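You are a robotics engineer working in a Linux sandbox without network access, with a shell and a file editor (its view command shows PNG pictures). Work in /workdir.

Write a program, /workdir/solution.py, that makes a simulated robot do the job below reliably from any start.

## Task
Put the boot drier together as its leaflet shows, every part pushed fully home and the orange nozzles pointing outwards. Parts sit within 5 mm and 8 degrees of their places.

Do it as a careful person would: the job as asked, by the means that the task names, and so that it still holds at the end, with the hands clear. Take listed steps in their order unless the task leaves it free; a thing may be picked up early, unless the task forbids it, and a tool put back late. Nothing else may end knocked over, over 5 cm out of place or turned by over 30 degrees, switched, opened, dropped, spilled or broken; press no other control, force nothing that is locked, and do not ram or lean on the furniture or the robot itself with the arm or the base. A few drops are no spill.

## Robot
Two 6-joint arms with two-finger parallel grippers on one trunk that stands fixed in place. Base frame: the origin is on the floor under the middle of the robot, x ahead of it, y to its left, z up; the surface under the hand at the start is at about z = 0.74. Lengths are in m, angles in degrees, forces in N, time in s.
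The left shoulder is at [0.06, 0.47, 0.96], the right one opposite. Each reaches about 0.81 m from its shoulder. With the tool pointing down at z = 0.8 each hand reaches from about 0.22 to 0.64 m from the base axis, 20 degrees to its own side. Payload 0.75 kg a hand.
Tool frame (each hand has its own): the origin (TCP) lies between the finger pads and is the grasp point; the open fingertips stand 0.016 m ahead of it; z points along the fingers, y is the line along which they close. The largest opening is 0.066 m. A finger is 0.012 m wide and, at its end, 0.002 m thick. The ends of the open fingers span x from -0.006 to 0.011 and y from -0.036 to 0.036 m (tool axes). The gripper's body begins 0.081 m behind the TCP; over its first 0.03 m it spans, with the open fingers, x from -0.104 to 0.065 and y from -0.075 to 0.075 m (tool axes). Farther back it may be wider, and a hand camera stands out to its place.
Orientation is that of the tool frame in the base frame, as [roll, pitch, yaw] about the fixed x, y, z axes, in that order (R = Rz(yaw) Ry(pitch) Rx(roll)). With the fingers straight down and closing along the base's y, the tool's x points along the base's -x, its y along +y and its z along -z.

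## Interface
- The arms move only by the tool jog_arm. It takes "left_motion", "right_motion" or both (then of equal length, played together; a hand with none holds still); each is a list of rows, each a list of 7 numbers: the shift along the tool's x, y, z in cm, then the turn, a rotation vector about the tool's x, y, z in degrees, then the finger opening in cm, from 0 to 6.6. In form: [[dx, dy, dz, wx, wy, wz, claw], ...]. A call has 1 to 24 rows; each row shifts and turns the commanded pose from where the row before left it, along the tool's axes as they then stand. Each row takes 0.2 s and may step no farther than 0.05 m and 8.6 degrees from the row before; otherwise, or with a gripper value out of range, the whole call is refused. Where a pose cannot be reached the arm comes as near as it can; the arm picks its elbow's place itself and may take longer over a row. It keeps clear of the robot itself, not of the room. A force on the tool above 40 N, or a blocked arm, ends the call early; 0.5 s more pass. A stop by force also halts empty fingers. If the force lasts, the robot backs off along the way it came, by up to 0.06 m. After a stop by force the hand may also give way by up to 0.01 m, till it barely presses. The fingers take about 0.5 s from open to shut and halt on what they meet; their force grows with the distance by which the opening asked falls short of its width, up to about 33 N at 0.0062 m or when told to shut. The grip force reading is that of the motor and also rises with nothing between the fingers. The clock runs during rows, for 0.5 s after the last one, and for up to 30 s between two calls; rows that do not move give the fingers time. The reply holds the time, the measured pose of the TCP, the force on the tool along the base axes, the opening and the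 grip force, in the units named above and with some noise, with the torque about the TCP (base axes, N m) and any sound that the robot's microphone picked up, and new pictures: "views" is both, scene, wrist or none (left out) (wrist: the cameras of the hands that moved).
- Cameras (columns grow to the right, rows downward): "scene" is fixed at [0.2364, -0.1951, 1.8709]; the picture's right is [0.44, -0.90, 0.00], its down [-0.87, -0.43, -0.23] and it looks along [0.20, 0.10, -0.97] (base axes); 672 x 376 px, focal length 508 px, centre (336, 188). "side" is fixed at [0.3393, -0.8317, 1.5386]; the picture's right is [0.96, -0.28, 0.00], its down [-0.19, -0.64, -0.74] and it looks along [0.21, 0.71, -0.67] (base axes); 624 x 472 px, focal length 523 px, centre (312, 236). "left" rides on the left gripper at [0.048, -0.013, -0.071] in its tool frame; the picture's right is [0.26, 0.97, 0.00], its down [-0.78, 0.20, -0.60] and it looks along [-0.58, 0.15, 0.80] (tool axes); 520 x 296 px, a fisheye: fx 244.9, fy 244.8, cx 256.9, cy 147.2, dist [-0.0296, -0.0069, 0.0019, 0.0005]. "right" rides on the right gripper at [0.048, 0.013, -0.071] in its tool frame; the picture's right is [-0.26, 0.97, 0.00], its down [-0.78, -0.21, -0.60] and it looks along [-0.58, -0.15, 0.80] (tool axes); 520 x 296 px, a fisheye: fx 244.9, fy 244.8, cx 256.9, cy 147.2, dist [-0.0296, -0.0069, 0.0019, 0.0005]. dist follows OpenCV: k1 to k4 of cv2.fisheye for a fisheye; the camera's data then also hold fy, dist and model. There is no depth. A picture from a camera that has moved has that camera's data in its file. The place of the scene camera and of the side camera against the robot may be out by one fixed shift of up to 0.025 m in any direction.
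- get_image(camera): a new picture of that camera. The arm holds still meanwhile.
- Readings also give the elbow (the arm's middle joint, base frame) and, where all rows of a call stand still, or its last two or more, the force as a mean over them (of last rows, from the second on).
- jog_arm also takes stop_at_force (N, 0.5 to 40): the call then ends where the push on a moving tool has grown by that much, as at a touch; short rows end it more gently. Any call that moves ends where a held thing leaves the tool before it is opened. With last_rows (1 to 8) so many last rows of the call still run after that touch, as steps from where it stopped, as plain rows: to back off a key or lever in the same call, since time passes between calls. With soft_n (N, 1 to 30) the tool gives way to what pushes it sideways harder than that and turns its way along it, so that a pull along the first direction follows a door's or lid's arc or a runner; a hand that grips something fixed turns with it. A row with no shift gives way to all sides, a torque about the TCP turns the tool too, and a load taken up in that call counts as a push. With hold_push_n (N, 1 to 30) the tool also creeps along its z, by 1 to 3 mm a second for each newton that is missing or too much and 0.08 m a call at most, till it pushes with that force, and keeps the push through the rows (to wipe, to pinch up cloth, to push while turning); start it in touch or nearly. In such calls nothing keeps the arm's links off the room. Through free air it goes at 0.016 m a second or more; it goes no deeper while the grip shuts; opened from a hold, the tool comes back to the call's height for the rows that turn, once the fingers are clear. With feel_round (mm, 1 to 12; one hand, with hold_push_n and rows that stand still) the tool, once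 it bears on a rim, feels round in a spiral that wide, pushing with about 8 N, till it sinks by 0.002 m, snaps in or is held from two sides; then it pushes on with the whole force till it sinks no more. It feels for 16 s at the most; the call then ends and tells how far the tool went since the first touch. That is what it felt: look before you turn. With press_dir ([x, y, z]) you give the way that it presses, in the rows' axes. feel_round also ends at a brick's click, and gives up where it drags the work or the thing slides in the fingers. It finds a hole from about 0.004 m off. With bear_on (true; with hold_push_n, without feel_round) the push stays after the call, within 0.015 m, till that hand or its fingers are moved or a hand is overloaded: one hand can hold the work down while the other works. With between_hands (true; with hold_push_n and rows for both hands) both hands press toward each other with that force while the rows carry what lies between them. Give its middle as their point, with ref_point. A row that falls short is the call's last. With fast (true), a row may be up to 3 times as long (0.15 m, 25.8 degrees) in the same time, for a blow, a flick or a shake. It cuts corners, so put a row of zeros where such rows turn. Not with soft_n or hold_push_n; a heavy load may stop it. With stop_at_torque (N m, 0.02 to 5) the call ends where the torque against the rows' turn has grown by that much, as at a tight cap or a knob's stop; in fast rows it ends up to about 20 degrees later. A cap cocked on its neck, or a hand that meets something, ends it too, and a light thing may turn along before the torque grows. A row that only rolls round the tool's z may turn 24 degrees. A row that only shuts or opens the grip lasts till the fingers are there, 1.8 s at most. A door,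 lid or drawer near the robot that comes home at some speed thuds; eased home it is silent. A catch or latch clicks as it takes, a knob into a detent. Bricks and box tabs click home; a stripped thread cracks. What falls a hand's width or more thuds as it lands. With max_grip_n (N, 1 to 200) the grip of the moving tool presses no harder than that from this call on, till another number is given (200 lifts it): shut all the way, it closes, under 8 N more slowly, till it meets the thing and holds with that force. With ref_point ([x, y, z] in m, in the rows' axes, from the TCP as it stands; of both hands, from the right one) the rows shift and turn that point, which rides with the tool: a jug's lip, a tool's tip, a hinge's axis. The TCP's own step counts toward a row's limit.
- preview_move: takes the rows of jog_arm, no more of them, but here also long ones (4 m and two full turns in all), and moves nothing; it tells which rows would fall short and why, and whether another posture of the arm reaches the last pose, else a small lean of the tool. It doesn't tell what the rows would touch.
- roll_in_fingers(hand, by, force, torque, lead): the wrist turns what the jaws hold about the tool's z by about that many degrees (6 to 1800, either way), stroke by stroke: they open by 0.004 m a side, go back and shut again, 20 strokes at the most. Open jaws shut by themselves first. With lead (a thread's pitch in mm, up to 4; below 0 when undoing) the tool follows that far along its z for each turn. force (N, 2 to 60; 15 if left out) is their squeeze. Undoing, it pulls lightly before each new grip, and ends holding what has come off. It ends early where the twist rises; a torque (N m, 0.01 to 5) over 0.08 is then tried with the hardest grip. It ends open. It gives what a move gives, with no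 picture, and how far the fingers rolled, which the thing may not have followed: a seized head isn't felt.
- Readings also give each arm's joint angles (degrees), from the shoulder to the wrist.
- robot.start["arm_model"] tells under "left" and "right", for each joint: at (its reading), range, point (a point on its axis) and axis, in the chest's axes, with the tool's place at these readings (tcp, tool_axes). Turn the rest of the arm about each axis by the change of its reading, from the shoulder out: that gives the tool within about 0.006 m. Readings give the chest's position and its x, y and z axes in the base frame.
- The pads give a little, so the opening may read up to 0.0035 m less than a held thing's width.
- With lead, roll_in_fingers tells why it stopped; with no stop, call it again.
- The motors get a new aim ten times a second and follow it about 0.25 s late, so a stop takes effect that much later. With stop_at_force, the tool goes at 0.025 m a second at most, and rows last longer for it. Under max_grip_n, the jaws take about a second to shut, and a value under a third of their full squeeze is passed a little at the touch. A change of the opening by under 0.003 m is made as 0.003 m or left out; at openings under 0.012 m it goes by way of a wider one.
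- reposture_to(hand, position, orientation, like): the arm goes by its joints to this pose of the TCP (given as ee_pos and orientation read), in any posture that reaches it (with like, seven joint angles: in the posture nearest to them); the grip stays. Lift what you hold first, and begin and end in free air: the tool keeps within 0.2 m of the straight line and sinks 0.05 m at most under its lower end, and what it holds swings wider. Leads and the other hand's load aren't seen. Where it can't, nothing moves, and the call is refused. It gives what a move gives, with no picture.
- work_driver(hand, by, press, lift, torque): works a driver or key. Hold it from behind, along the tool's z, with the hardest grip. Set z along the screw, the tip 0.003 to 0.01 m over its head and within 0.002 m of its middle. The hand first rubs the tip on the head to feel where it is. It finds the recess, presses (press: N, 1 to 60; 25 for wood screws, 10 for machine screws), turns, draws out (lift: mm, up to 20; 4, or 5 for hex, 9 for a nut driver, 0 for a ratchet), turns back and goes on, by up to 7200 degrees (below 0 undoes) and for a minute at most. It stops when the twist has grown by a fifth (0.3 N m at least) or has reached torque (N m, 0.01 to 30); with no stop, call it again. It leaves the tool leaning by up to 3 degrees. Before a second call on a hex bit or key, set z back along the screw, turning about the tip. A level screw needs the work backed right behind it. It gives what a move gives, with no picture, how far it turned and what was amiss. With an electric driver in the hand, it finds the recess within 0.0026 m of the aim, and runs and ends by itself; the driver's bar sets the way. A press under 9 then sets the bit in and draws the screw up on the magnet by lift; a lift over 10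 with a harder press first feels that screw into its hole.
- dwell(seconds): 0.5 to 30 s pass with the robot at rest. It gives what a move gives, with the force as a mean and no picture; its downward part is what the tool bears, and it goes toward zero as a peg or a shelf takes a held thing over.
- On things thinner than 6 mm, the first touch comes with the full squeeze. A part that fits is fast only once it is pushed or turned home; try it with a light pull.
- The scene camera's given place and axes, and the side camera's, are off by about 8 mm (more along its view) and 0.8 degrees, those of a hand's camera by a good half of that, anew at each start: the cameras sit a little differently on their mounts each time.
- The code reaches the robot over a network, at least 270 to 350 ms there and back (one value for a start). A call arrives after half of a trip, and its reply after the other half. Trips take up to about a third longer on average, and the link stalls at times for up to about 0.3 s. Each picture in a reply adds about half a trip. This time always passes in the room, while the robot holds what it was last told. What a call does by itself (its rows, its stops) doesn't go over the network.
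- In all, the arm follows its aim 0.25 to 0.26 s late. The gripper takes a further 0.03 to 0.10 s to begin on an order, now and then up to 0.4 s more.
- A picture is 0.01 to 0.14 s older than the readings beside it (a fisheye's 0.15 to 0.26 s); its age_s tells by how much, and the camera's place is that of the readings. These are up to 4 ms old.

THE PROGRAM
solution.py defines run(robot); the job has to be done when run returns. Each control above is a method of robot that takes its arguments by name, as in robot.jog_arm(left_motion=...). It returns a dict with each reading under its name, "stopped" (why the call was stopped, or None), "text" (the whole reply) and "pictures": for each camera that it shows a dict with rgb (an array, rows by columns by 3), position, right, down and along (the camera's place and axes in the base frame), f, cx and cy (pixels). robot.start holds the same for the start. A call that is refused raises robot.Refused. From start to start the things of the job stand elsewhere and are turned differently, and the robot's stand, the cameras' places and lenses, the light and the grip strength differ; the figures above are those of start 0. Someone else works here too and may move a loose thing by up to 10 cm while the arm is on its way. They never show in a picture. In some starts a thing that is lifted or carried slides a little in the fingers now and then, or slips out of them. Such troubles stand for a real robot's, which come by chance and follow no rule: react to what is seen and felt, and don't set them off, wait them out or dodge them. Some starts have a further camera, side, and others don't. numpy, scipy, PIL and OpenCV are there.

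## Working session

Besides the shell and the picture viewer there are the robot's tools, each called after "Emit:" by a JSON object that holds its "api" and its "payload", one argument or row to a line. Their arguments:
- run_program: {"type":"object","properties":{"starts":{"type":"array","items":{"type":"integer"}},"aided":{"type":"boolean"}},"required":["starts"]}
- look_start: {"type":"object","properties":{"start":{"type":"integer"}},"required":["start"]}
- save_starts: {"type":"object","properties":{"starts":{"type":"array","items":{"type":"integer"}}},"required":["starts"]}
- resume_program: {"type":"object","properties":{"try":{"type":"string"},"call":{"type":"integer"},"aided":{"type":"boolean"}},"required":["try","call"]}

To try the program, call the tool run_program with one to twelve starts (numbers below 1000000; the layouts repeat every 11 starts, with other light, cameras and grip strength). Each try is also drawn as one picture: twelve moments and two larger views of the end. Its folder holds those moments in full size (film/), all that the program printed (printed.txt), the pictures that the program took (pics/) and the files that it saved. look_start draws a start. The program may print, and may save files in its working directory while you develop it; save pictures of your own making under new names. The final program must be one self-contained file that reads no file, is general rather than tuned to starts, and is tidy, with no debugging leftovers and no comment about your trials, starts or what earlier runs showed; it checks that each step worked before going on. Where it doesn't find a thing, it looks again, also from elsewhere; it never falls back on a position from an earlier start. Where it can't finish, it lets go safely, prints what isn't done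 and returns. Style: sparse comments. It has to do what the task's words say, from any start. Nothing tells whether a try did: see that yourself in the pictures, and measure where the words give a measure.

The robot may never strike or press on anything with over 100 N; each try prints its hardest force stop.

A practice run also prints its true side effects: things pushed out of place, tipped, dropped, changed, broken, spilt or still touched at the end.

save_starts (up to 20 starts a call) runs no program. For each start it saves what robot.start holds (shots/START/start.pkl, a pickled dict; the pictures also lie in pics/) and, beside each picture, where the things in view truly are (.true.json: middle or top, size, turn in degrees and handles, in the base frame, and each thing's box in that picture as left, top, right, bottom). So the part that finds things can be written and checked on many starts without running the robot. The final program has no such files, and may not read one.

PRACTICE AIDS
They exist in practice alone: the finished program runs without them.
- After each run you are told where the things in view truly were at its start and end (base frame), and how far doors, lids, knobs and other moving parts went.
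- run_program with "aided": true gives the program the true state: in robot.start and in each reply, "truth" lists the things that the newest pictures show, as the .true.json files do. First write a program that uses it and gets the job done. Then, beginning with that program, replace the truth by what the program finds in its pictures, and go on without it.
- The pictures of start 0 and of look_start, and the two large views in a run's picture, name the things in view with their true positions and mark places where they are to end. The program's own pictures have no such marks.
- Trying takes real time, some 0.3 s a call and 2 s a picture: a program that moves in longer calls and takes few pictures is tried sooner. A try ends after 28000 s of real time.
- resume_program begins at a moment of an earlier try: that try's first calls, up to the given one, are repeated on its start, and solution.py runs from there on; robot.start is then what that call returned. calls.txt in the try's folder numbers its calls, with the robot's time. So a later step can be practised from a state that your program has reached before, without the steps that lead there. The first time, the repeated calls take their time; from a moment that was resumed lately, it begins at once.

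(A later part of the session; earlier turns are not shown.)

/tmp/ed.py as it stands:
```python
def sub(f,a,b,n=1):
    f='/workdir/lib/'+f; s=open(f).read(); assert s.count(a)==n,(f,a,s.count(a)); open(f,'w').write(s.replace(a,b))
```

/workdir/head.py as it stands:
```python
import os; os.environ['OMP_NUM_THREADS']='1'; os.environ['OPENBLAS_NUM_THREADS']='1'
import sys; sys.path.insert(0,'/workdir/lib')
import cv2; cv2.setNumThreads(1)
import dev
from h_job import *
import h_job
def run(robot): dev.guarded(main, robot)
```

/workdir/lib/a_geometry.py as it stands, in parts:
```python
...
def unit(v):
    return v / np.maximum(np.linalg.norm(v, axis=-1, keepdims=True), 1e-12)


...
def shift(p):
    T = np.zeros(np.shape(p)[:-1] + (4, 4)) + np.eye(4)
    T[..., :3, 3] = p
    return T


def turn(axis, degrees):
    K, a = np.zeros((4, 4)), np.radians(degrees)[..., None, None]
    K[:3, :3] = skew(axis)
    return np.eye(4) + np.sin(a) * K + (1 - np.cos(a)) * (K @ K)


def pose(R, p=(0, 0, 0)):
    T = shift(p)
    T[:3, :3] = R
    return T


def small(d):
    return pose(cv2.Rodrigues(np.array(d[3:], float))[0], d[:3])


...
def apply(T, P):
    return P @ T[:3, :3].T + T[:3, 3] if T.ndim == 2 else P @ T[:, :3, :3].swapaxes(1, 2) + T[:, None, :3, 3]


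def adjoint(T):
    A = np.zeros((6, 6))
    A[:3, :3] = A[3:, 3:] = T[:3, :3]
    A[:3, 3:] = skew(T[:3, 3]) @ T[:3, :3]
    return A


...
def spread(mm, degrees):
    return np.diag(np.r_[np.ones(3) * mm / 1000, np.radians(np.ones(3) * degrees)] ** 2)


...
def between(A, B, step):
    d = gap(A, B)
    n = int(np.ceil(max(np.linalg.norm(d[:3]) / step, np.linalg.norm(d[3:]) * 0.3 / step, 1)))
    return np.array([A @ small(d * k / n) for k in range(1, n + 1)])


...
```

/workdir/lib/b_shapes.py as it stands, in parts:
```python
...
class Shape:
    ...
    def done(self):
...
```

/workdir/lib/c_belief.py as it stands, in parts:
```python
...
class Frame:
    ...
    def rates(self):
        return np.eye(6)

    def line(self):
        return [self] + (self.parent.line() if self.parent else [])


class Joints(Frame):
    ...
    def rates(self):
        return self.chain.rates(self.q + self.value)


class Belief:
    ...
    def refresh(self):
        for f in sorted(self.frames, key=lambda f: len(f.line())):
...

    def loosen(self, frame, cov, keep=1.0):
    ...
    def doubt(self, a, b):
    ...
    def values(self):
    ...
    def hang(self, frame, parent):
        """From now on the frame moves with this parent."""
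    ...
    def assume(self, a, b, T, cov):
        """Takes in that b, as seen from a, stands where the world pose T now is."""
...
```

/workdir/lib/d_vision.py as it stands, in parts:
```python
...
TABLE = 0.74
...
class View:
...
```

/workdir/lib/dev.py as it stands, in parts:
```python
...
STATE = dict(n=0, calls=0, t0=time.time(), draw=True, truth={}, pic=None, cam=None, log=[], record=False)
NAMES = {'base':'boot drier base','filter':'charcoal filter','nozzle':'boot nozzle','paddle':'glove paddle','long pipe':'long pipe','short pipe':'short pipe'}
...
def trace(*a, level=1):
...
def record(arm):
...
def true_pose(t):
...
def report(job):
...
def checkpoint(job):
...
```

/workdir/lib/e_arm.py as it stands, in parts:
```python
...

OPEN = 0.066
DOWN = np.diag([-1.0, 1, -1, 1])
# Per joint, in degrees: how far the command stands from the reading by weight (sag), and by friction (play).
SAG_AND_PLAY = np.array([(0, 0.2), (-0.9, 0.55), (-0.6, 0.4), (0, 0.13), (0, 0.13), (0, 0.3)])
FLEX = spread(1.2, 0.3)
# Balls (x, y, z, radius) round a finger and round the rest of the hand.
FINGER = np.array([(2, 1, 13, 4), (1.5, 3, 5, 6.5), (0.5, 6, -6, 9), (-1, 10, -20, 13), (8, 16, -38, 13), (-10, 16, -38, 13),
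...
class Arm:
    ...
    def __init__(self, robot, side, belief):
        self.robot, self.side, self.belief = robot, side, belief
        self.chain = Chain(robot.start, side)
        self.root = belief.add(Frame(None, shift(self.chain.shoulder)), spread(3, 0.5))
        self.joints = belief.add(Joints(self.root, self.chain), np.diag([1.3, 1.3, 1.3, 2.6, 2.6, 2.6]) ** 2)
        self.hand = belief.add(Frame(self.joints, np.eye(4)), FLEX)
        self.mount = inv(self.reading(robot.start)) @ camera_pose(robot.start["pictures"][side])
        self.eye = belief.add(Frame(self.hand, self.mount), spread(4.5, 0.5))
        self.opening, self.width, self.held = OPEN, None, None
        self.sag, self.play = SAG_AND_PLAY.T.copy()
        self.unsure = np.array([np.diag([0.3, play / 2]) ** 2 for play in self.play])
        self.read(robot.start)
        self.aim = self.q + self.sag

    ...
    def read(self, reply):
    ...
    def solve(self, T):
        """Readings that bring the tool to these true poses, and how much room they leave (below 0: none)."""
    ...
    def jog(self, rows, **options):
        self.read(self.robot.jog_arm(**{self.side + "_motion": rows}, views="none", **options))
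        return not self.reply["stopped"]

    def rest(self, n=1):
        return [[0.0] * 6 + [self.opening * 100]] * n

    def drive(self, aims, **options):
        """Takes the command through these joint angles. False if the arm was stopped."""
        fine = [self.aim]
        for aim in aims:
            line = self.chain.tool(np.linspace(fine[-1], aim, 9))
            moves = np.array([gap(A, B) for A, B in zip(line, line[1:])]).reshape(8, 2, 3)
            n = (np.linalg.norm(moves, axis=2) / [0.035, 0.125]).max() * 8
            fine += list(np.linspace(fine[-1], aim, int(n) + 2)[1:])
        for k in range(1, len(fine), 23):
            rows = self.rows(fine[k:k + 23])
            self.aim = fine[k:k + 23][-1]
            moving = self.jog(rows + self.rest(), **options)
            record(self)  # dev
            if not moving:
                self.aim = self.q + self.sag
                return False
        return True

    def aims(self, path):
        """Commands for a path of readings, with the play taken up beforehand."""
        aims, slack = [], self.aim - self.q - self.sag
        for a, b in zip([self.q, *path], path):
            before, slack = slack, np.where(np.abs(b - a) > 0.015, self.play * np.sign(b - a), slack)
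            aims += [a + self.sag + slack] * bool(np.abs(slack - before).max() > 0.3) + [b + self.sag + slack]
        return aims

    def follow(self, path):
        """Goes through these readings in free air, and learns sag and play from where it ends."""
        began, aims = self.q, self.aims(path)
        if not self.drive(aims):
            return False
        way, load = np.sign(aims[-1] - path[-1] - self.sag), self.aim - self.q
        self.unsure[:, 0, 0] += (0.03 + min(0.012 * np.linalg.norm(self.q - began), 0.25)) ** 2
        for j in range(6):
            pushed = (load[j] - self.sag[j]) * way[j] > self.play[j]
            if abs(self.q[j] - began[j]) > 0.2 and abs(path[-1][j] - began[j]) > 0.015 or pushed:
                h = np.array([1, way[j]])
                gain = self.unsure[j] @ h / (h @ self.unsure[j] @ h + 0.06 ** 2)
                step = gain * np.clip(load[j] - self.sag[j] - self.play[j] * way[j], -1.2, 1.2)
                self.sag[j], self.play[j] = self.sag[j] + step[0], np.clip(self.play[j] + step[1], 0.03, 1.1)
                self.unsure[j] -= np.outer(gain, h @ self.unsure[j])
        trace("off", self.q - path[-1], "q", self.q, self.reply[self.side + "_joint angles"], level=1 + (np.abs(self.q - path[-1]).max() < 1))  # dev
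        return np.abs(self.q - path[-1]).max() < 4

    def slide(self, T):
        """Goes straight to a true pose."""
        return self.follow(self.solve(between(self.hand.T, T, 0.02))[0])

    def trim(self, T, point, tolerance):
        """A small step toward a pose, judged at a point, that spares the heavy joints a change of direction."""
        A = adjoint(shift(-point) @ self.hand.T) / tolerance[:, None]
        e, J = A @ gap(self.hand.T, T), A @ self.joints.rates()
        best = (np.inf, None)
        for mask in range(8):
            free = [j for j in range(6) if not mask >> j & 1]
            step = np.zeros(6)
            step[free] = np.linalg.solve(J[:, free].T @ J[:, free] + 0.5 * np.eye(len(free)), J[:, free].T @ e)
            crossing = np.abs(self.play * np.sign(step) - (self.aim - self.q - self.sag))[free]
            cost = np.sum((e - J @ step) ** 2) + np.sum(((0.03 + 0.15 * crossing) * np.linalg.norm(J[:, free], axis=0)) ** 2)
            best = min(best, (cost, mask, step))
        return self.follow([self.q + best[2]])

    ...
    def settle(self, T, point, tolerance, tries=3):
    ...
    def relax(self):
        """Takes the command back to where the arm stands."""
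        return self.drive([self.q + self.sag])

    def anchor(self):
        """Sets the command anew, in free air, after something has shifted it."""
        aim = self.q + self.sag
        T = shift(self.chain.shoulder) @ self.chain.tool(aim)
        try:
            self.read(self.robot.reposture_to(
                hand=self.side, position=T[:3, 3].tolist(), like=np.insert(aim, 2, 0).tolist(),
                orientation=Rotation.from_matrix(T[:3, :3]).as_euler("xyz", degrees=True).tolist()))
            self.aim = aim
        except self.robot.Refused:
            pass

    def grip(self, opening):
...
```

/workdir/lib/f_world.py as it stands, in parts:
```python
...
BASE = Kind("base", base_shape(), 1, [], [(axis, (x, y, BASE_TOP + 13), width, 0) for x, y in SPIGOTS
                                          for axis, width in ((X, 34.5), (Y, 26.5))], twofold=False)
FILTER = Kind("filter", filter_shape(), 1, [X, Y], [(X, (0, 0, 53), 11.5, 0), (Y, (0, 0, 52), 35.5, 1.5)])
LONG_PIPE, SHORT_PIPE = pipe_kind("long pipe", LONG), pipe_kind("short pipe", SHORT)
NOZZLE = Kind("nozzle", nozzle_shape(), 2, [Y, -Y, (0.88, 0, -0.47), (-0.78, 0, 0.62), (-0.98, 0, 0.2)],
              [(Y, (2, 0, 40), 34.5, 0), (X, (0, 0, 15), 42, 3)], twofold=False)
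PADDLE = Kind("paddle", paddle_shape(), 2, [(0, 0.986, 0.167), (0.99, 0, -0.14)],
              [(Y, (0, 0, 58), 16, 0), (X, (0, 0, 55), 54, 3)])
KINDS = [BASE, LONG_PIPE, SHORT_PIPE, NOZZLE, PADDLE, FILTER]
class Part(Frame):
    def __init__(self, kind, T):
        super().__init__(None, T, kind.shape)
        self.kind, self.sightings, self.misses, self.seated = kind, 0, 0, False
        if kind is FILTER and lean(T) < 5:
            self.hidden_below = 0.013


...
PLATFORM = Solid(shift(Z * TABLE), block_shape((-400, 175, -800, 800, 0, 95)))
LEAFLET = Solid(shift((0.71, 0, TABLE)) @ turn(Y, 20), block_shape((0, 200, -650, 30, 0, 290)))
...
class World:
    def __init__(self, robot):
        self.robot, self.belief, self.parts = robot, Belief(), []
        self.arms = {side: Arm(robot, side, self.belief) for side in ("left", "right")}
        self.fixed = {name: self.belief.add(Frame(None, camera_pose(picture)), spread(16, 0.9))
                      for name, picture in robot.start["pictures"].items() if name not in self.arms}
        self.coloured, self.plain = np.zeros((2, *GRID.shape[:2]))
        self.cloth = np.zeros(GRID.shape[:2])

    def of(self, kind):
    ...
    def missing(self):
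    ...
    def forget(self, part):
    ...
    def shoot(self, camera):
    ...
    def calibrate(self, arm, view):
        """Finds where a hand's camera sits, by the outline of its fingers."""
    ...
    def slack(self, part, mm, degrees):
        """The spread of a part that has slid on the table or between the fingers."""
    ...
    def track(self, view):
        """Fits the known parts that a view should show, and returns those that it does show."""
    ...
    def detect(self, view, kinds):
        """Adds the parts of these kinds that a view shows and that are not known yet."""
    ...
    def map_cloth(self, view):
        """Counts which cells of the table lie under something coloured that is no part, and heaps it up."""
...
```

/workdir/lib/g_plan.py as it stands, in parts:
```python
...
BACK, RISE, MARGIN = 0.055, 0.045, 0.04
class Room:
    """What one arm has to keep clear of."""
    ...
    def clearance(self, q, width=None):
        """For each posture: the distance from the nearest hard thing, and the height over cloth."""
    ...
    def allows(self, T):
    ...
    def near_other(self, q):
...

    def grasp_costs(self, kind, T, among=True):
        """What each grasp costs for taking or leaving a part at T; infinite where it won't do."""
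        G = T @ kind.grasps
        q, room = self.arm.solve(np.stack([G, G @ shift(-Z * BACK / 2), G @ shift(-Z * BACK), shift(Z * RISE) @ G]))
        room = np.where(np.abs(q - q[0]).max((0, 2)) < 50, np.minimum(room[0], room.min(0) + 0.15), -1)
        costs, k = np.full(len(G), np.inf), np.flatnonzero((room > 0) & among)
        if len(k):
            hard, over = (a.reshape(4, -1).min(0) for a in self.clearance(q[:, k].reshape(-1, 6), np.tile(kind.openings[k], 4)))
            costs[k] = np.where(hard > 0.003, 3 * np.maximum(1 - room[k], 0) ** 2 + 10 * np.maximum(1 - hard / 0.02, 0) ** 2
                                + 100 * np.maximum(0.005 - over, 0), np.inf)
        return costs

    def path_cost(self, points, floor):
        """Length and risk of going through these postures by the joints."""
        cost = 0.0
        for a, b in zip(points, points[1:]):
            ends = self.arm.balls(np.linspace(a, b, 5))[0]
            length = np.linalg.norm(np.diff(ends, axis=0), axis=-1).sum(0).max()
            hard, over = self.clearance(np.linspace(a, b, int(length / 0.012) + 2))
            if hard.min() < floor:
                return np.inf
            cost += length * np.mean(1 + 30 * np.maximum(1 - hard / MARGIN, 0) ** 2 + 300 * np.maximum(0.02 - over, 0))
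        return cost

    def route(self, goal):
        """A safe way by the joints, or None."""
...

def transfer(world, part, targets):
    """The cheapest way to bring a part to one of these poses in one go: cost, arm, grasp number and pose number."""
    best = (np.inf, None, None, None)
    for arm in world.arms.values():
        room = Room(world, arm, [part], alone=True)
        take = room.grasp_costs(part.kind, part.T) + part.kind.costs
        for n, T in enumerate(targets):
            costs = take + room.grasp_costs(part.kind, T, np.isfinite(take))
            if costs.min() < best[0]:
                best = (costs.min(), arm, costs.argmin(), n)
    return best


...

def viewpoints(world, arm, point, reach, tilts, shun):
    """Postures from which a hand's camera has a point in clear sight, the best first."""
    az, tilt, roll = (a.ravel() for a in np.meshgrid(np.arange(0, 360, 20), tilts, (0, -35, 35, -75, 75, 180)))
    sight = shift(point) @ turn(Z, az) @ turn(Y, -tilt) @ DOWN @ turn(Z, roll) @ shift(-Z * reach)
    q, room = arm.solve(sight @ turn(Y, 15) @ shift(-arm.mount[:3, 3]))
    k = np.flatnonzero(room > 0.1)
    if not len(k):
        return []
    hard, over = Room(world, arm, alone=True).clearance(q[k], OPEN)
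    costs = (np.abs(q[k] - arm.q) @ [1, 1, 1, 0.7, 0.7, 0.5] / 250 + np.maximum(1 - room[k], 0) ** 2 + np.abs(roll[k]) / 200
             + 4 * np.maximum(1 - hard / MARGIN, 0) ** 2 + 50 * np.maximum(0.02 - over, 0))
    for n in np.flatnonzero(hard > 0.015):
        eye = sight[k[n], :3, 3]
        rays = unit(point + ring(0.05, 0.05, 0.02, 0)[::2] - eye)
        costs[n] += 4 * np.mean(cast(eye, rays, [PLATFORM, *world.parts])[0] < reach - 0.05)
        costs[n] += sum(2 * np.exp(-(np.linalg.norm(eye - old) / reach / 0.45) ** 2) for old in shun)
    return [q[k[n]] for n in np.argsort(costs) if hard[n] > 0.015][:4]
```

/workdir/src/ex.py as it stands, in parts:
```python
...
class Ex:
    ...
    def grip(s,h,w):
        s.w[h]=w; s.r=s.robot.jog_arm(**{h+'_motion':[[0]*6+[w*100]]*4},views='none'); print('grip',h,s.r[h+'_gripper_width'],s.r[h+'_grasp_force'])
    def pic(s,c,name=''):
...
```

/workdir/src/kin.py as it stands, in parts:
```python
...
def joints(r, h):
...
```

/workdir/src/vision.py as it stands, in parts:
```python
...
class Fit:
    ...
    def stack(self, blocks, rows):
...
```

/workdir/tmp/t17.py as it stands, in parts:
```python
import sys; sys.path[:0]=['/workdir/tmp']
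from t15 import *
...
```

```bash
cd /workdir; mkdir -p old/v1 && cp lib/*.py old/v1/; python - <<'EOF'
import sys; sys.path[:0]=['/workdir/tmp']
from ed import sub
f='e_arm.py'
sub(f,'''FLEX = spread(1.2, 0.3)
''','''STIFFNESS = np.array([5, 5, 5, 1, 1, 0.5])  # N m per degree
FLEX = spread(1.2, 0.3)
FAST, SLOW, CREEP = 0.035, 0.01, 0.002  # m per row
''')
sub(f,'''        self.opening, self.width, self.held = OPEN, None, None
''','''        self.opening, self.width, self.held, self.adrift = OPEN, None, None, True
''')
sub(f,'''        self.read(self.robot.jog_arm(**{self.side + "_motion": rows}, views="none", **options))
        return not self.reply["stopped"]
''','''        self.read(self.robot.jog_arm(**{self.side + "_motion": rows}, views="none", **options))
        if self.reply["stopped"]:
            self.aim, self.adrift = self.q + self.sag, True
        return not self.reply["stopped"]
''')
sub(f,'''    def drive(self, aims, **options):''','''    def drive(self, aims, pace=FAST):''')
sub(f,'''[0.035, 0.125]).max() * 8''','''[pace, 3.6 * pace]).max() * 8''')
sub(f,'''            moving = self.jog(rows + self.rest(), **options)
            record(self)  # dev
            if not moving:
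                self.aim = self.q + self.sag
                return False
''','''            if not self.jog(rows + self.rest()):
                return False
            record(self)  # dev
''')
sub(f,'''    def follow(self, path):''','''    def follow(self, path, pace=FAST):''')
sub(f,'''        if not self.drive(aims):
            return False
''','''        if not self.drive(aims, pace):
            return False
        if np.abs(self.q - path[-1]).max() > 4:
            trace("OFF", self.q - path[-1], "q", self.q, self.reply[self.side + "_joint angles"])  # dev
            self.aim, self.adrift = self.q + self.sag, True
            return False
''')
sub(f,'''        return np.abs(self.q - path[-1]).max() < 4

    def slide(self, T):
        """Goes straight to a true pose."""
        return self.follow(self.solve(between(self.hand.T, T, 0.02))[0])
''','''        return True

    def slide(self, T, pace=SLOW):
        """Goes straight to a true pose."""
        return self.follow(self.solve(between(self.hand.T, T, 0.02))[0], pace)

    def push(self, T, force, point, pace):
        """Goes toward a true pose in touch with something, bending the joints' springs for a force at a point."""
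        J = adjoint(shift(-point) @ self.hand.T) @ self.joints.rates()
        path = self.solve(between(self.hand.T, T, 0.02))[0]
        bent = np.degrees(force @ J[:3]) / STIFFNESS + self.play * np.clip((path[-1] - self.q) / 0.2, -1, 1)
        return self.drive(path + self.sag + bent, pace)
''')
sub(f,'''        return self.follow([self.q + best[2]])''','''        return self.follow([self.q + best[2]], CREEP)''')
sub(f,'''        return self.drive([self.q + self.sag])''','''        return self.drive([self.q + self.sag], SLOW)''')
sub(f,'''            self.aim = aim
        except''','''            self.aim, self.adrift = aim, False
        except''')

f='g_plan.py'
s=open('lib/'+f).read()
i,j=s.index('    def grasp_costs('),s.index('    def path_cost(')
s=s[:i]+'''    def costs(self, G, openings, among=True):
        """What it costs to take or leave a part with the hand at these poses; infinite where it won't do."""
        q, room = self.arm.solve(np.stack([G, G @ shift(-Z * BACK / 2), G @ shift(-Z * BACK), shift(Z * RISE) @ G]))
        room = np.where(np.abs(q - q[0]).max((0, 2)) < 50, np.minimum(room[0], room.min(0) + 0.15), -1)
        costs, k = np.full(len(G), np.inf), np.flatnonzero((room > 0) & among)
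        if len(k):
            widths = np.tile(np.broadcast_to(openings, len(G))[k], 4)
            hard, over = (a.reshape(4, -1).min(0) for a in self.clearance(q[:, k].reshape(-1, 6), widths))
            costs[k] = np.where(hard > 0.003, 3 * np.maximum(1 - room[k], 0) ** 2 + 10 * np.maximum(1 - hard / 0.02, 0) ** 2
                                + 100 * np.maximum(0.005 - over, 0), np.inf)
        return costs

'''+s[j:]
i,j=s.index('def transfer('),s.index('def viewpoints(')
s=s[:i]+'''def transfer(world, part, source, targets):
    """The cheapest way to bring a part from a pose to one of these poses in one go: cost, arm and grasp number."""
    kind, best = part.kind, (np.inf, None, None)
    for arm in world.arms.values():
        room = Room(world, arm, [part], alone=True)
        take = room.costs(source @ kind.grasps, kind.openings) + kind.costs + part.shunned[arm.side]
        for T in targets:
            costs = take + room.costs(T @ kind.grasps, kind.openings, take < best[0])
            if costs.min() < best[0]:
                best = (costs.min(), arm, costs.argmin())
    return best


def haulage(world, base, way):
    """The arm and the grasp that draw the base along a way with the least twist, and the part of the way they manage."""
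    d, at = gap(way[0], way[1]), BASE.grasps[:, :3, 3]
    load = unit(np.r_[d[:2], 0.125 * d[5]])
    twist = 0.125 * load[2] - at[:, 0] * load[1] + at[:, 1] * load[0]
    strain = (twist / 0.035) ** 2 + 4 * (BASE.grasps[:, :2, 1] @ load[:2]) ** 2
    best = (np.inf, None, None, None)
    for arm in world.arms.values():
        room, costs = Room(world, arm, [base], alone=True), np.zeros(len(at))
        for n, T in enumerate(way):
            costs = np.maximum(costs, room.costs(T @ BASE.grasps, BASE.openings, np.isfinite(costs)))
            total = costs + BASE.costs + base.shunned[arm.side] + strain + 3 * (len(way) - 1 - n)
            if n and total.min() < best[0]:
                best = (total.min(), arm, total.argmin(), way[1:n + 1])
            room.bodies = [b for b in room.bodies if b in (PLATFORM, LEAFLET) or base not in b.line()]
    return best[1:]


'''+s[j:]
open('lib/'+f,'w').write(s)

f='f_world.py'
sub(f,'''        self.kind, self.sightings, self.misses, self.seated = kind, 0, 0, False
''','''        self.kind, self.sightings, self.misses, self.seated = kind, 0, 0, False
        self.shunned = {side: np.zeros(len(kind.grasps)) for side in SIDES}
''')
sub(f,'''for side in ("left", "right")}''','''for side in SIDES}''')
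sub('e_arm.py','''OPEN = 0.066
''','''SIDES, OPEN = ("left", "right"), 0.066
''')
EOF
cat > lib/h_job.py <<'EOF'
from g_plan import *
from dev import checkpoint, report, truth_of  # dev

# ---------------------------------------------------------------- the job

WORKPLACE = shift((0.298, -0.015, TABLE)) @ turn(Z, -91)
SURVEY = [(0.56, 0.04), (0.55, 0.33), (0.55, -0.25), (0.47, -0.15), (0.55, 0.22), (0.52, -0.42), (0.55, 0.45), (0.63, -0.22),
          (0.36, -0.25), (0.36, 0.25), (0.33, 0.0), (0.45, -0.56), (0.45, 0.56)]
FILTER_FOOT, SOCKET = 20.0, 17.5
ALIGNED = np.array([0.7, 0.7, 1.5, 14, 14, 14]) / 1000
OFFSETS = np.stack(np.meshgrid(*[np.arange(-16, 17) / 4000] * 2), -1).reshape(-1, 2)


class Trouble(Exception):
    pass


class Step:
    """One line of the leaflet: a kind of part, its place on its support (mm), and the step that it stands on."""

    def __init__(self, kind, place, below=None, yaw=0):
        self.kind, self.place, self.below, self.part = kind, shift(np.array(place) / 1000) @ turn(Z, yaw), below, None
        self.depth = (BASE_TOP - FILTER_FOOT if kind is FILTER else SOCKET) / 1000


def leaflet():
    steps = [Step(FILTER, (0, 0, FILTER_FOOT))]
    for pipe, height, y, head in ((LONG_PIPE, LONG, 40, NOZZLE), (SHORT_PIPE, SHORT, -40, PADDLE)):
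        pipes = [Step(pipe, (x, y, BASE_TOP + SPIGOT - SOCKET)) for x in (70, -70)]
        steps += pipes + [Step(head, (0, 0, height - SOCKET), below, yaw) for below, yaw in zip(pipes[::-1], (180, 0))]
    return steps


def enters(offset):
    """The chance that a part set down this far aside goes in, for each place that the opening may truly have."""
    return np.prod(np.clip((0.0018 - np.abs(OFFSETS - offset)) / 0.001, 0, 0.95), axis=-1)


class Job:
    def __init__(self, robot):
        self.world, self.steps = World(robot), leaflet()
        self.belief, self.arms = self.world.belief, self.world.arms
        self.eyes, self.calibrated, self.trays = [], set(), []

    @property
    def base(self):
        return (self.world.of(BASE) + [None])[0]

    # ------------------------------------------------------------ moving

    def check(self, arm, moved):
        if not moved:
            raise Trouble(f"the {arm.side} arm did not get there: {arm.reply['stopped'] or 'it fell short'}")

    def go(self, arm, q, alone=True):
        if arm.adrift:
            arm.anchor()
        for other in self.arms.values():
            if alone and other is not arm and Room(self.world, arm).near_other(q):
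                self.park(other)
        path = Room(self.world, arm).route(q)
        if path is None:
            raise Trouble(f"no free way for the {arm.side} arm")
        self.check(arm, arm.follow(path))

    def park(self, arm):
        q = arm.solve(shift((0.3, np.sign(arm.chain.shoulder[1]) * 0.47, 1.08)) @ DOWN)[0]
        if np.abs(q - arm.q).max() > 5:
            self.go(arm, q, alone=False)

    def slide(self, arm, T):
        self.check(arm, arm.slide(T))

    # ------------------------------------------------------------ looking

    def look(self, arm, search=False):
        world = self.world
        if arm.held:
            self.belief.loosen(arm.held, world.slack(arm.held, 0.4, 0.7))
        view = world.shoot(arm.side)
        self.eyes.append(arm.eye.T[:3, 3])
        if arm not in self.calibrated and not arm.held and world.calibrate(arm, view):
            self.calibrated.add(arm)
        seen = world.track(view)
        for part in list(world.parts):
            if part in world.parts and part.misses >= 2 + part.seated and part is not arm.held:
                world.forget(part)
        if search:
            world.detect(view, world.missing())
            world.map_cloth(view)
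        return seen

    def inspect(self, point, reach, tilts, arms=None, search=True):
        """Looks at a point from a fresh direction, with the nearer free hand that can."""
        for arm in arms or sorted(self.arms.values(), key=lambda a: np.linalg.norm(a.chain.shoulder - point)):
            for q in viewpoints(self.world, arm, point, reach, tilts, self.eyes[-8:]) if not arm.held else ():
                if Room(self.world, arm, alone=True).route(q) is not None:
                    arm.opening = OPEN
                    self.go(arm, q)
                    return self.look(arm, search)
        return []

    def survey(self, kinds, first=()):
        """Looks about until all parts of these kinds are found and each is seen again."""
        world, spots = self.world, [*first, *SURVEY, *SURVEY]
        for _ in range(len(spots) + 8):
            doubtful = [p for p in world.parts if p.sightings < 1 and p.kind in kinds]
            if spots and any(kind in kinds for kind in world.missing()):
                self.inspect(np.r_[spots.pop(0)[:2], TABLE + 0.045], 0.34, (20, 32, 44))
            elif doubtful:
                part = doubtful[0]
                if part not in self.inspect(apply(part.T, part.shape.middle), 0.28, (15, 30, 45)) and part in world.parts:
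                    part.misses += 1
                    if part.misses >= 2:
                        world.forget(part)
            else:
                break

    def begin(self):
        for side, arm in self.arms.items():
            if self.world.calibrate(arm, View(self.world.robot.start["pictures"][side], arm.eye)):
                self.calibrated.add(arm)
        for arm in sorted(self.arms.values(), key=lambda a: -abs(a.hand.T[1, 3])):
            self.park(arm)
        for arm in self.arms.values():
            self.inspect(np.r_[SURVEY[0], TABLE + 0.045], 0.34, (32, 44), [arm])
        self.survey(KINDS, SURVEY[1:3])
        self.trays = [p.T[:3, 3] for p in self.world.parts if p.kind is not BASE]
        report(self)  # dev

    # ------------------------------------------------------------ taking and leaving

    def take(self, arm, part, k):
        """Closes a hand on a part by grasp number k. False if the part was not where it was thought to be."""
        kind, planned = part.kind, part.T
        grasp = lambda back=0.0: part.T @ kind.grasps[k] @ shift(-Z * back)
        alike = np.abs(kind.grasps[:, :3, 1:3] - kind.grasps[k, :3, 1:3]).max((1, 2)) < 0.2
        part.shunned[arm.side] += 3 * alike
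        arm.opening = OPEN
        self.go(arm, arm.solve(grasp(BACK + 0.03 * Room(self.world, arm).allows(grasp(BACK + 0.03))))[0])
        for back in (BACK * 0.6, 0.0):
            self.belief.loosen(part, self.world.slack(part, 0.5, 0.5))
            seen, moved = part in self.look(arm), gap(planned, part.T)
            if not seen or np.linalg.norm(moved[:3]) > 0.02 or np.linalg.norm(moved[3:]) > 0.15:
                part.sightings *= seen
                self.slide(arm, arm.hand.T @ shift(-Z * BACK * (0.4 - back / BACK / 1.5)))
                return False
            if arm.opening != kind.openings[k]:
                arm.grip(kind.openings[k])
            self.slide(arm, grasp(back))
            arm.settle(grasp(back), grasp(back)[:3, 3], np.array([1.5, 1.5, 1.5, 25, 25, 25]) / 1000, 2)
        trace("grasp miss", arm.miss(grasp(), grasp()[:3, 3]) * 1000)  # dev
        arm.grip(0.0)
        trace("gripped", kind.name, arm.width, kind.widths[k], arm.reply[arm.side + "_grasp_force"])  # dev
        if not -0.005 < arm.width - kind.widths[k] < 0.003:
            self.withdraw(arm, kind.openings[k])
            part.sightings = 0
            raise Trouble(f"missed the {kind.name}")
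        part.shunned[arm.side] -= 3 * alike
        return True

    def hold(self, arm, part, k):
        """From now on the part rides with the hand, flat between its pads."""
        self.belief.loosen(part, self.world.slack(part, 2, 4) + spread(0.3, 1))
        self.belief.hang(part, arm.hand)
        arm.held, part.hidden_below, part.grasp, A = part, -1.0, k, adjoint(part.kind.grasps[k])
        self.belief.assume(arm.hand, part, arm.hand.T @ inv(part.kind.grasps[k]), A @ spread((20, 0.7, 20), (1, 30, 1)) @ A.T)

    def withdraw(self, arm, opening):
        arm.relax()
        arm.grip(opening)
        self.slide(arm, arm.hand.T @ shift(-Z * BACK))

    def leave(self, arm, support, T, cov):
        """Lets go of a part that has come to stand at about T."""
        part, arm.held = arm.held, None
        self.belief.hang(part, support)
        self.belief.loosen(part, spread(3, 4))
        self.belief.assume(support, part, T, cov)
        self.withdraw(arm, part.kind.openings[part.grasp])

    # ------------------------------------------------------------ the base

    def base_in_place(self):
        left = gap(WORKPLACE, self.base.T)
        trace("base left", left)  # dev
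        return abs(left[0]) < 0.016 and abs(left[1]) < 0.01 and abs(left[5]) < 0.1

    def fetch_base(self):
        """Draws the base a stretch over the table, toward where both hands reach all its spigots."""
        base, goal = self.base, WORKPLACE.copy()
        if gap(WORKPLACE, base.T)[1] > 0.025:
            goal[1, 3] = base.T[1, 3] - np.clip(base.T[1, 3] - goal[1, 3], -0.005, 0.005)
        arm, k, way = haulage(self.world, base, [base.T, *between(base.T, goal, 0.055)][:4])
        if arm is None:
            raise Trouble("no hand can draw the base")
        trace("haul", arm.side, BASE.grasps[k][:3, 3], BASE.grasps[k][:3, 2], BASE.grasps[k][:3, 1], len(way))  # dev
        if self.take(arm, base, k):
            self.haul(arm, base, [*way, way[-1]])
            self.withdraw(arm, BASE.openings[k])
            self.belief.loosen(base, self.world.slack(base, 2, 2))
            self.look(arm)

    def haul(self, arm, base, way):
        hold, pull = inv(base.T) @ arm.hand.T, 8.0
        for T in way:
            before, left = arm.hand.T @ inv(hold), (T @ hold - arm.hand.T)[:3, 3] * [1, 1, 0]
            if np.linalg.norm(left) < 0.005:
                continue
            moving = arm.push(T @ hold, pull * unit(left), arm.hand.T[:3, 3], SLOW)
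            pull = np.clip(pull + 300 * (T @ hold - arm.hand.T)[:3, 3] @ unit(left), 3, 22)
            base.value = base.value @ small(gap(before, arm.hand.T @ inv(hold)) * [1, 1, 0, 0, 0, 1])
            self.belief.loosen(base, self.world.slack(base, 4, 4 if moving else 10))
            self.belief.refresh()
            seen = base in self.look(arm)
            crept = gap(hold, inv(base.T) @ arm.hand.T)
            trace("hauled", (gap(base.T, T) * 1000).round(), "crept", (crept * 1000).round(), arm.force, arm.width, round(pull, 1))  # dev
            if not (moving and seen) or np.linalg.norm(crept[:3]) > 0.006:
                break

    # ------------------------------------------------------------ fitting

    def support(self, step):
        return step.below.part if step.below else self.base

    def seats(self, step):
        """The poses in which a step's part may end."""
        support = self.support(step)
        T = support.T @ turn(Z, 180 * (support.T[:3, 0] @ self.base.T[:3, 0] < 0)) @ step.place
        return T @ turn(Z, np.array([0, 180][:1 + step.kind.twofold]))

    def fetch(self, step):
        """Picks up a part for a step."""
        world, kind = self.world, step.kind
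        loose = [p for p in world.of(kind) if not p.seated]
        cost, arm, k, part = min(((*transfer(world, p, p.T, self.seats(step)), p) for p in loose), key=lambda r: r[0])
        trace("FETCH", kind.name, round(cost, 1), arm and arm.side, part.T[:3, 3], arm and kind.grasps[k][:3, 2], arm and kind.openings[k])  # dev
        if arm is None:
            raise Trouble(f"no way to bring the {kind.name}")
        if self.take(arm, part, k):
            self.hold(arm, part, k)
            self.slide(arm, shift(Z * RISE) @ arm.hand.T)
            self.look(arm)

    def deliver(self, arm, step):
        part = arm.held
        costs = Room(self.world, arm, alone=True).costs(self.seats(step) @ inv(part.value), part.kind.openings[part.grasp])
        trace("DELIVER", part.kind.name, costs)  # dev
        if not np.isfinite(costs.min()):
            raise Trouble(f"no way to set the {part.kind.name} in")
        seat = lambda: self.seats(step)[costs.argmin()]
        self.go(arm, arm.solve(shift(Z * (step.depth + 0.035)) @ seat() @ inv(part.value))[0])
        self.belief.loosen(part, self.world.slack(part, 1, 2))
        self.look(arm)
        self.enter(arm, step, seat)
        self.press_home(arm, step, seat)
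        part.seated, step.part = True, part
        self.leave(arm, self.support(step), seat(), spread((0.8, 0.8, 1.5), (0.5, 0.5, 1.5)))
        self.look(arm)
        trace("SEATED", part.kind.name, (gap(seat(), part.T) * 1000).round(1), truth_of(part))  # dev

    def hover(self, arm, target, looks):
        """Brings the held part's foot to a pose, by sight."""
        part = arm.held
        for _ in range(looks):
            self.check(arm, arm.settle(target() @ inv(part.value), target()[:3, 3], ALIGNED))
            self.look(arm)
            miss = arm.miss(target() @ inv(part.value), target()[:3, 3])
            trace("hover", (miss * 1000).round(1))  # dev
            if np.all(np.abs(miss) < 1.5 * ALIGNED):
                break

    def sink(self, arm, seat, offset, force):
        """Pushes the held part straight down toward an offset from its seat, and returns the offset that it gets to."""
        part = arm.held
        self.check(arm, arm.push(seat() @ shift(offset) @ inv(part.value), -Z * force, part.T[:3, 3], CREEP))
        trace("  sink", round(offset[2] * 1000, 1), round(force), (gap(seat(), part.T) * 1000).round(1), arm.force, arm.width)  # dev
        return gap(seat(), part.T)[:3]

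    def enter(self, arm, step, seat):
        """Sets the held part into its opening; where it lands on the rim, tries the next likeliest place."""
        part, chance = arm.held, np.exp(-0.5 * (OFFSETS ** 2).sum(1) / 0.0013 ** 2)
        for attempt in range(8):
            aside = OFFSETS[np.argmax([chance @ enters(offset) for offset in OFFSETS])]
            above = lambda up: seat() @ shift((*aside, step.depth + up))
            self.hover(arm, lambda: above(0.009), 3 if attempt == 0 else 1)
            for up in (0.0055, 0.003):
                self.check(arm, arm.settle(above(up) @ inv(part.value), above(up)[:3, 3], ALIGNED, 2 if up > 0.004 else 5))
            trace("plunge", attempt, aside * 1000, (gap(seat(), part.T) * 1000).round(1), "doubt", (np.sqrt(np.diag(self.belief.doubt(self.support(step), part))) * 1000).round(1))  # dev
            checkpoint(self)  # dev
            for force in (0, 5, 12, 20):
                at = self.sink(arm, seat, np.r_[aside, step.depth - 0.008], force)
                if at[2] < step.depth - 0.006:
                    return
            chance *= 1 - enters(at[:2])
            self.look(arm)
            trace("  blocked", (gap(seat(), part.T) * 1000).round(1), truth_of(part), truth_of(self.support(step)))  # dev
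            arm.relax()
            self.slide(arm, above(0.012) @ inv(part.value))
        raise Trouble(f"the {part.kind.name} would not go in")

    def press_home(self, arm, step, seat):
        """Pushes on, harder wherever the part stops, until it bears a firm push."""
        at, force = gap(seat(), arm.held.T)[:3], 4.0
        for _ in range(25):
            before, at = at, self.sink(arm, seat, np.r_[at[:2] * 0.7, min(max(at[2] - 0.008, 0), at[2])], force)
            if before[2] - at[2] < 0.002:
                if np.linalg.norm(arm.force) > 31 or force > 48:
                    break
                force += np.clip(34 - np.linalg.norm(arm.force), 3, 12)
        self.sink(arm, seat, at, 2)
        if at[2] > 0.004:
            raise Trouble(f"the {step.kind.name} did not go home")

    # ------------------------------------------------------------ the whole

    def advance(self):
        """Does the next thing that is needed. True once all is done."""
        step = next((s for s in self.steps if s.part is None), None)
        holder = next((arm for arm in self.arms.values() if arm.held), None)
        if step is None:
            return True
        if holder:
            self.deliver(holder, step)
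            return False
        self.survey([BASE, step.kind])
        if self.base is None or all(p.seated for p in self.world.of(step.kind)):
            raise Trouble("a part is not to be found")
        if step is self.steps[0] and not self.base_in_place():
            self.fetch_base()
        else:
            self.fetch(step)
        return False

    def work(self):
        for _ in range(60):
            checkpoint(self)  # dev
            if self.advance():
                break
        for arm in self.arms.values():
            self.park(arm)


def run(robot):
    job = Job(robot)
    job.begin()
    job.work()
EOF
cat >> lib/dev.py <<'EOF'
def truth_of(p):
    ts = [t for t in STATE['truth'] if t['name'] == NAMES[p.kind.name] and 'size' in t]
    if not ts: return ''
    t = min(ts, key=lambda t: np.linalg.norm(true_pose(t)[:3, 3] - p.T[:3, 3]))
    return f"true {true_pose(t)[:3, 3].round(4)} y{t['yaw']} t{t['tilt']} est {p.T[:3, 3].round(4)}"
EOF
cat head.py - > solution.py <<'EOF'
main=h_job.run
EOF
OMP_NUM_THREADS=1 python -c "import solution"
```

```text
(no output)
```

Emit:
{"api": "run_program", "payload": {
  "starts": [22,25],
  "aided": true
}}

```text
start 22: the program ran to its end; ended at 682 s after 318 calls; force stops 0; side effects: boots short0 is still touched; picture: runs/020_start22/film.png
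truly, at the start (base frame, m): boot drier base middle [0.587, 0.042, 0.777], turned -83.0 degrees; long pipe middle [0.582, 0.335, 0.823], turned -89.0 degrees; short pipe middle [0.492, 0.334, 0.788], turned -89.0 degrees; boot nozzle middle [0.526, -0.228, 0.783], turned -84.0 degrees; glove paddle middle [0.442, -0.241, 0.788], turned -84.0 degrees; long pipe middle [0.583, 0.245, 0.823], turned -89.0 degrees; short pipe middle [0.493, 0.244, 0.788], turned -89.0 degrees; boot nozzle middle [0.537, -0.333, 0.783], turned -84.0 degrees; glove paddle middle [0.467, -0.325, 0.788], turned -45.0 degrees; charcoal filter middle [0.631, -0.273, 0.774], turned -84.0 degrees; nozzle tray middle [0.542, -0.283, 0.748], turned -84.0 degrees; pipe tray middle [0.538, 0.289, 0.746], turned -89.0 degrees
truly, at the end (base frame, m): boot drier base middle [0.281, -0.007, 0.777], turned -89.0 degrees; long pipe middle [0.326, -0.076, 0.876], turned -89.0 degrees; short pipe middle [0.49, 0.334, 0.83], turned -90.0 degrees; boot nozzle middle [0.322, 0.077, 0.976], turned 91.0 degrees; glove paddle middle [0.442, -0.241, 0.788], turned -84.0 degrees; long pipe middle [0.323, 0.063, 0.876], turned 91.0 degrees; short pipe middle [0.493, 0.244, 0.788], turned -90.0 degrees; boot nozzle middle [0.326, -0.09, 0.976], turned -90.0 degrees; glove paddle middle [0.467, -0.325, 0.788], turned -45.0 degrees; charcoal filter middle [0.284, -0.008, 0.79], turned -89.0 degrees; pipe tray middle [0.537, 0.29, 0.746], turned -90.0 degrees; teal towel middle [0.555, 0.592, 0.761], its own corners [[0.572, 0.6, 0.743], [0.666, 0.631, 0.754], [0.521, 0.617, 0.777], [0.407, 0.65, 0.743]], 24% lying open; yellow t-shirt middle [0.583, -0.551, 0.772], its own corners (two of the hem, then the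 upper outer ends) [[0.504, -0.555, 0.741], [0.576, -0.547, 0.741], [0.632, -0.649, 0.741], [0.528, -0.474, 0.741]], the middle of its top edge [0.667, -0.573, 0.745], 21% lying open
EXC h_job.Trouble: no free way for the left arm

start 25: the program ran to its end; ended at 858 s after 419 calls; force stops 0; side effects: none; picture: runs/020_start25/film.png
truly, at the start (base frame, m): boot drier base middle [0.579, 0.127, 0.777], turned -90.0 degrees; long pipe middle [0.602, 0.412, 0.823], turned -93.0 degrees; short pipe middle [0.512, 0.416, 0.788], turned -93.0 degrees; boot nozzle middle [0.551, -0.1, 0.783], turned -92.0 degrees; glove paddle middle [0.465, -0.102, 0.788], turned -92.0 degrees; long pipe middle [0.597, 0.322, 0.823], turned -93.0 degrees; short pipe middle [0.507, 0.326, 0.788], turned -93.0 degrees; boot nozzle middle [0.68, -0.21, 0.783], turned -5.0 degrees; glove paddle middle [0.474, -0.306, 0.784], turned 126.0 degrees; charcoal filter middle [0.649, -0.159, 0.774], turned -92.0 degrees; nozzle tray middle [0.559, -0.156, 0.748], turned -92.0 degrees
truly, at the end (base frame, m): boot drier base middle [0.288, -0.016, 0.777], turned -92.0 degrees; long pipe middle [0.329, -0.087, 0.876], turned -92.0 degrees; short pipe middle [0.512, 0.42, 0.788], turned -94.0 degrees; boot nozzle middle [0.535, -0.11, 0.768], turned -77.0 degrees; glove paddle middle [0.465, -0.102, 0.788], turned -92.0 degrees; long pipe middle [0.333, 0.053, 0.876], turned 88.0 degrees; short pipe middle [0.506, 0.33, 0.788], turned -94.0 degrees; boot nozzle middle [0.333, 0.066, 0.976], turned 88.0 degrees; glove paddle middle [0.474, -0.306, 0.784], turned 126.0 degrees; charcoal filter middle [0.291, -0.016, 0.79], turned 88.0 degrees; nozzle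 tray middle [0.559, -0.156, 0.748], turned -92.0 degrees; boot drier leaflet middle [0.84, -0.225, 0.873], turned -90.0 degrees; yellow t-shirt middle [0.583, -0.451, 0.772], its own corners (two of the hem, then the upper outer ends) [[0.504, -0.455, 0.741], [0.576, -0.447, 0.741], [0.632, -0.549, 0.741], [0.528, -0.374, 0.741]], the middle of its top edge [0.667, -0.473, 0.745], 21% lying open; pipe tray middle [0.553, 0.374, 0.746], turned -95.0 degrees
EXC h_job.Trouble: the right arm did not get there: stopped in row 9 (right hand): the held thing left the tool; the commanded pose is now the measured one
```

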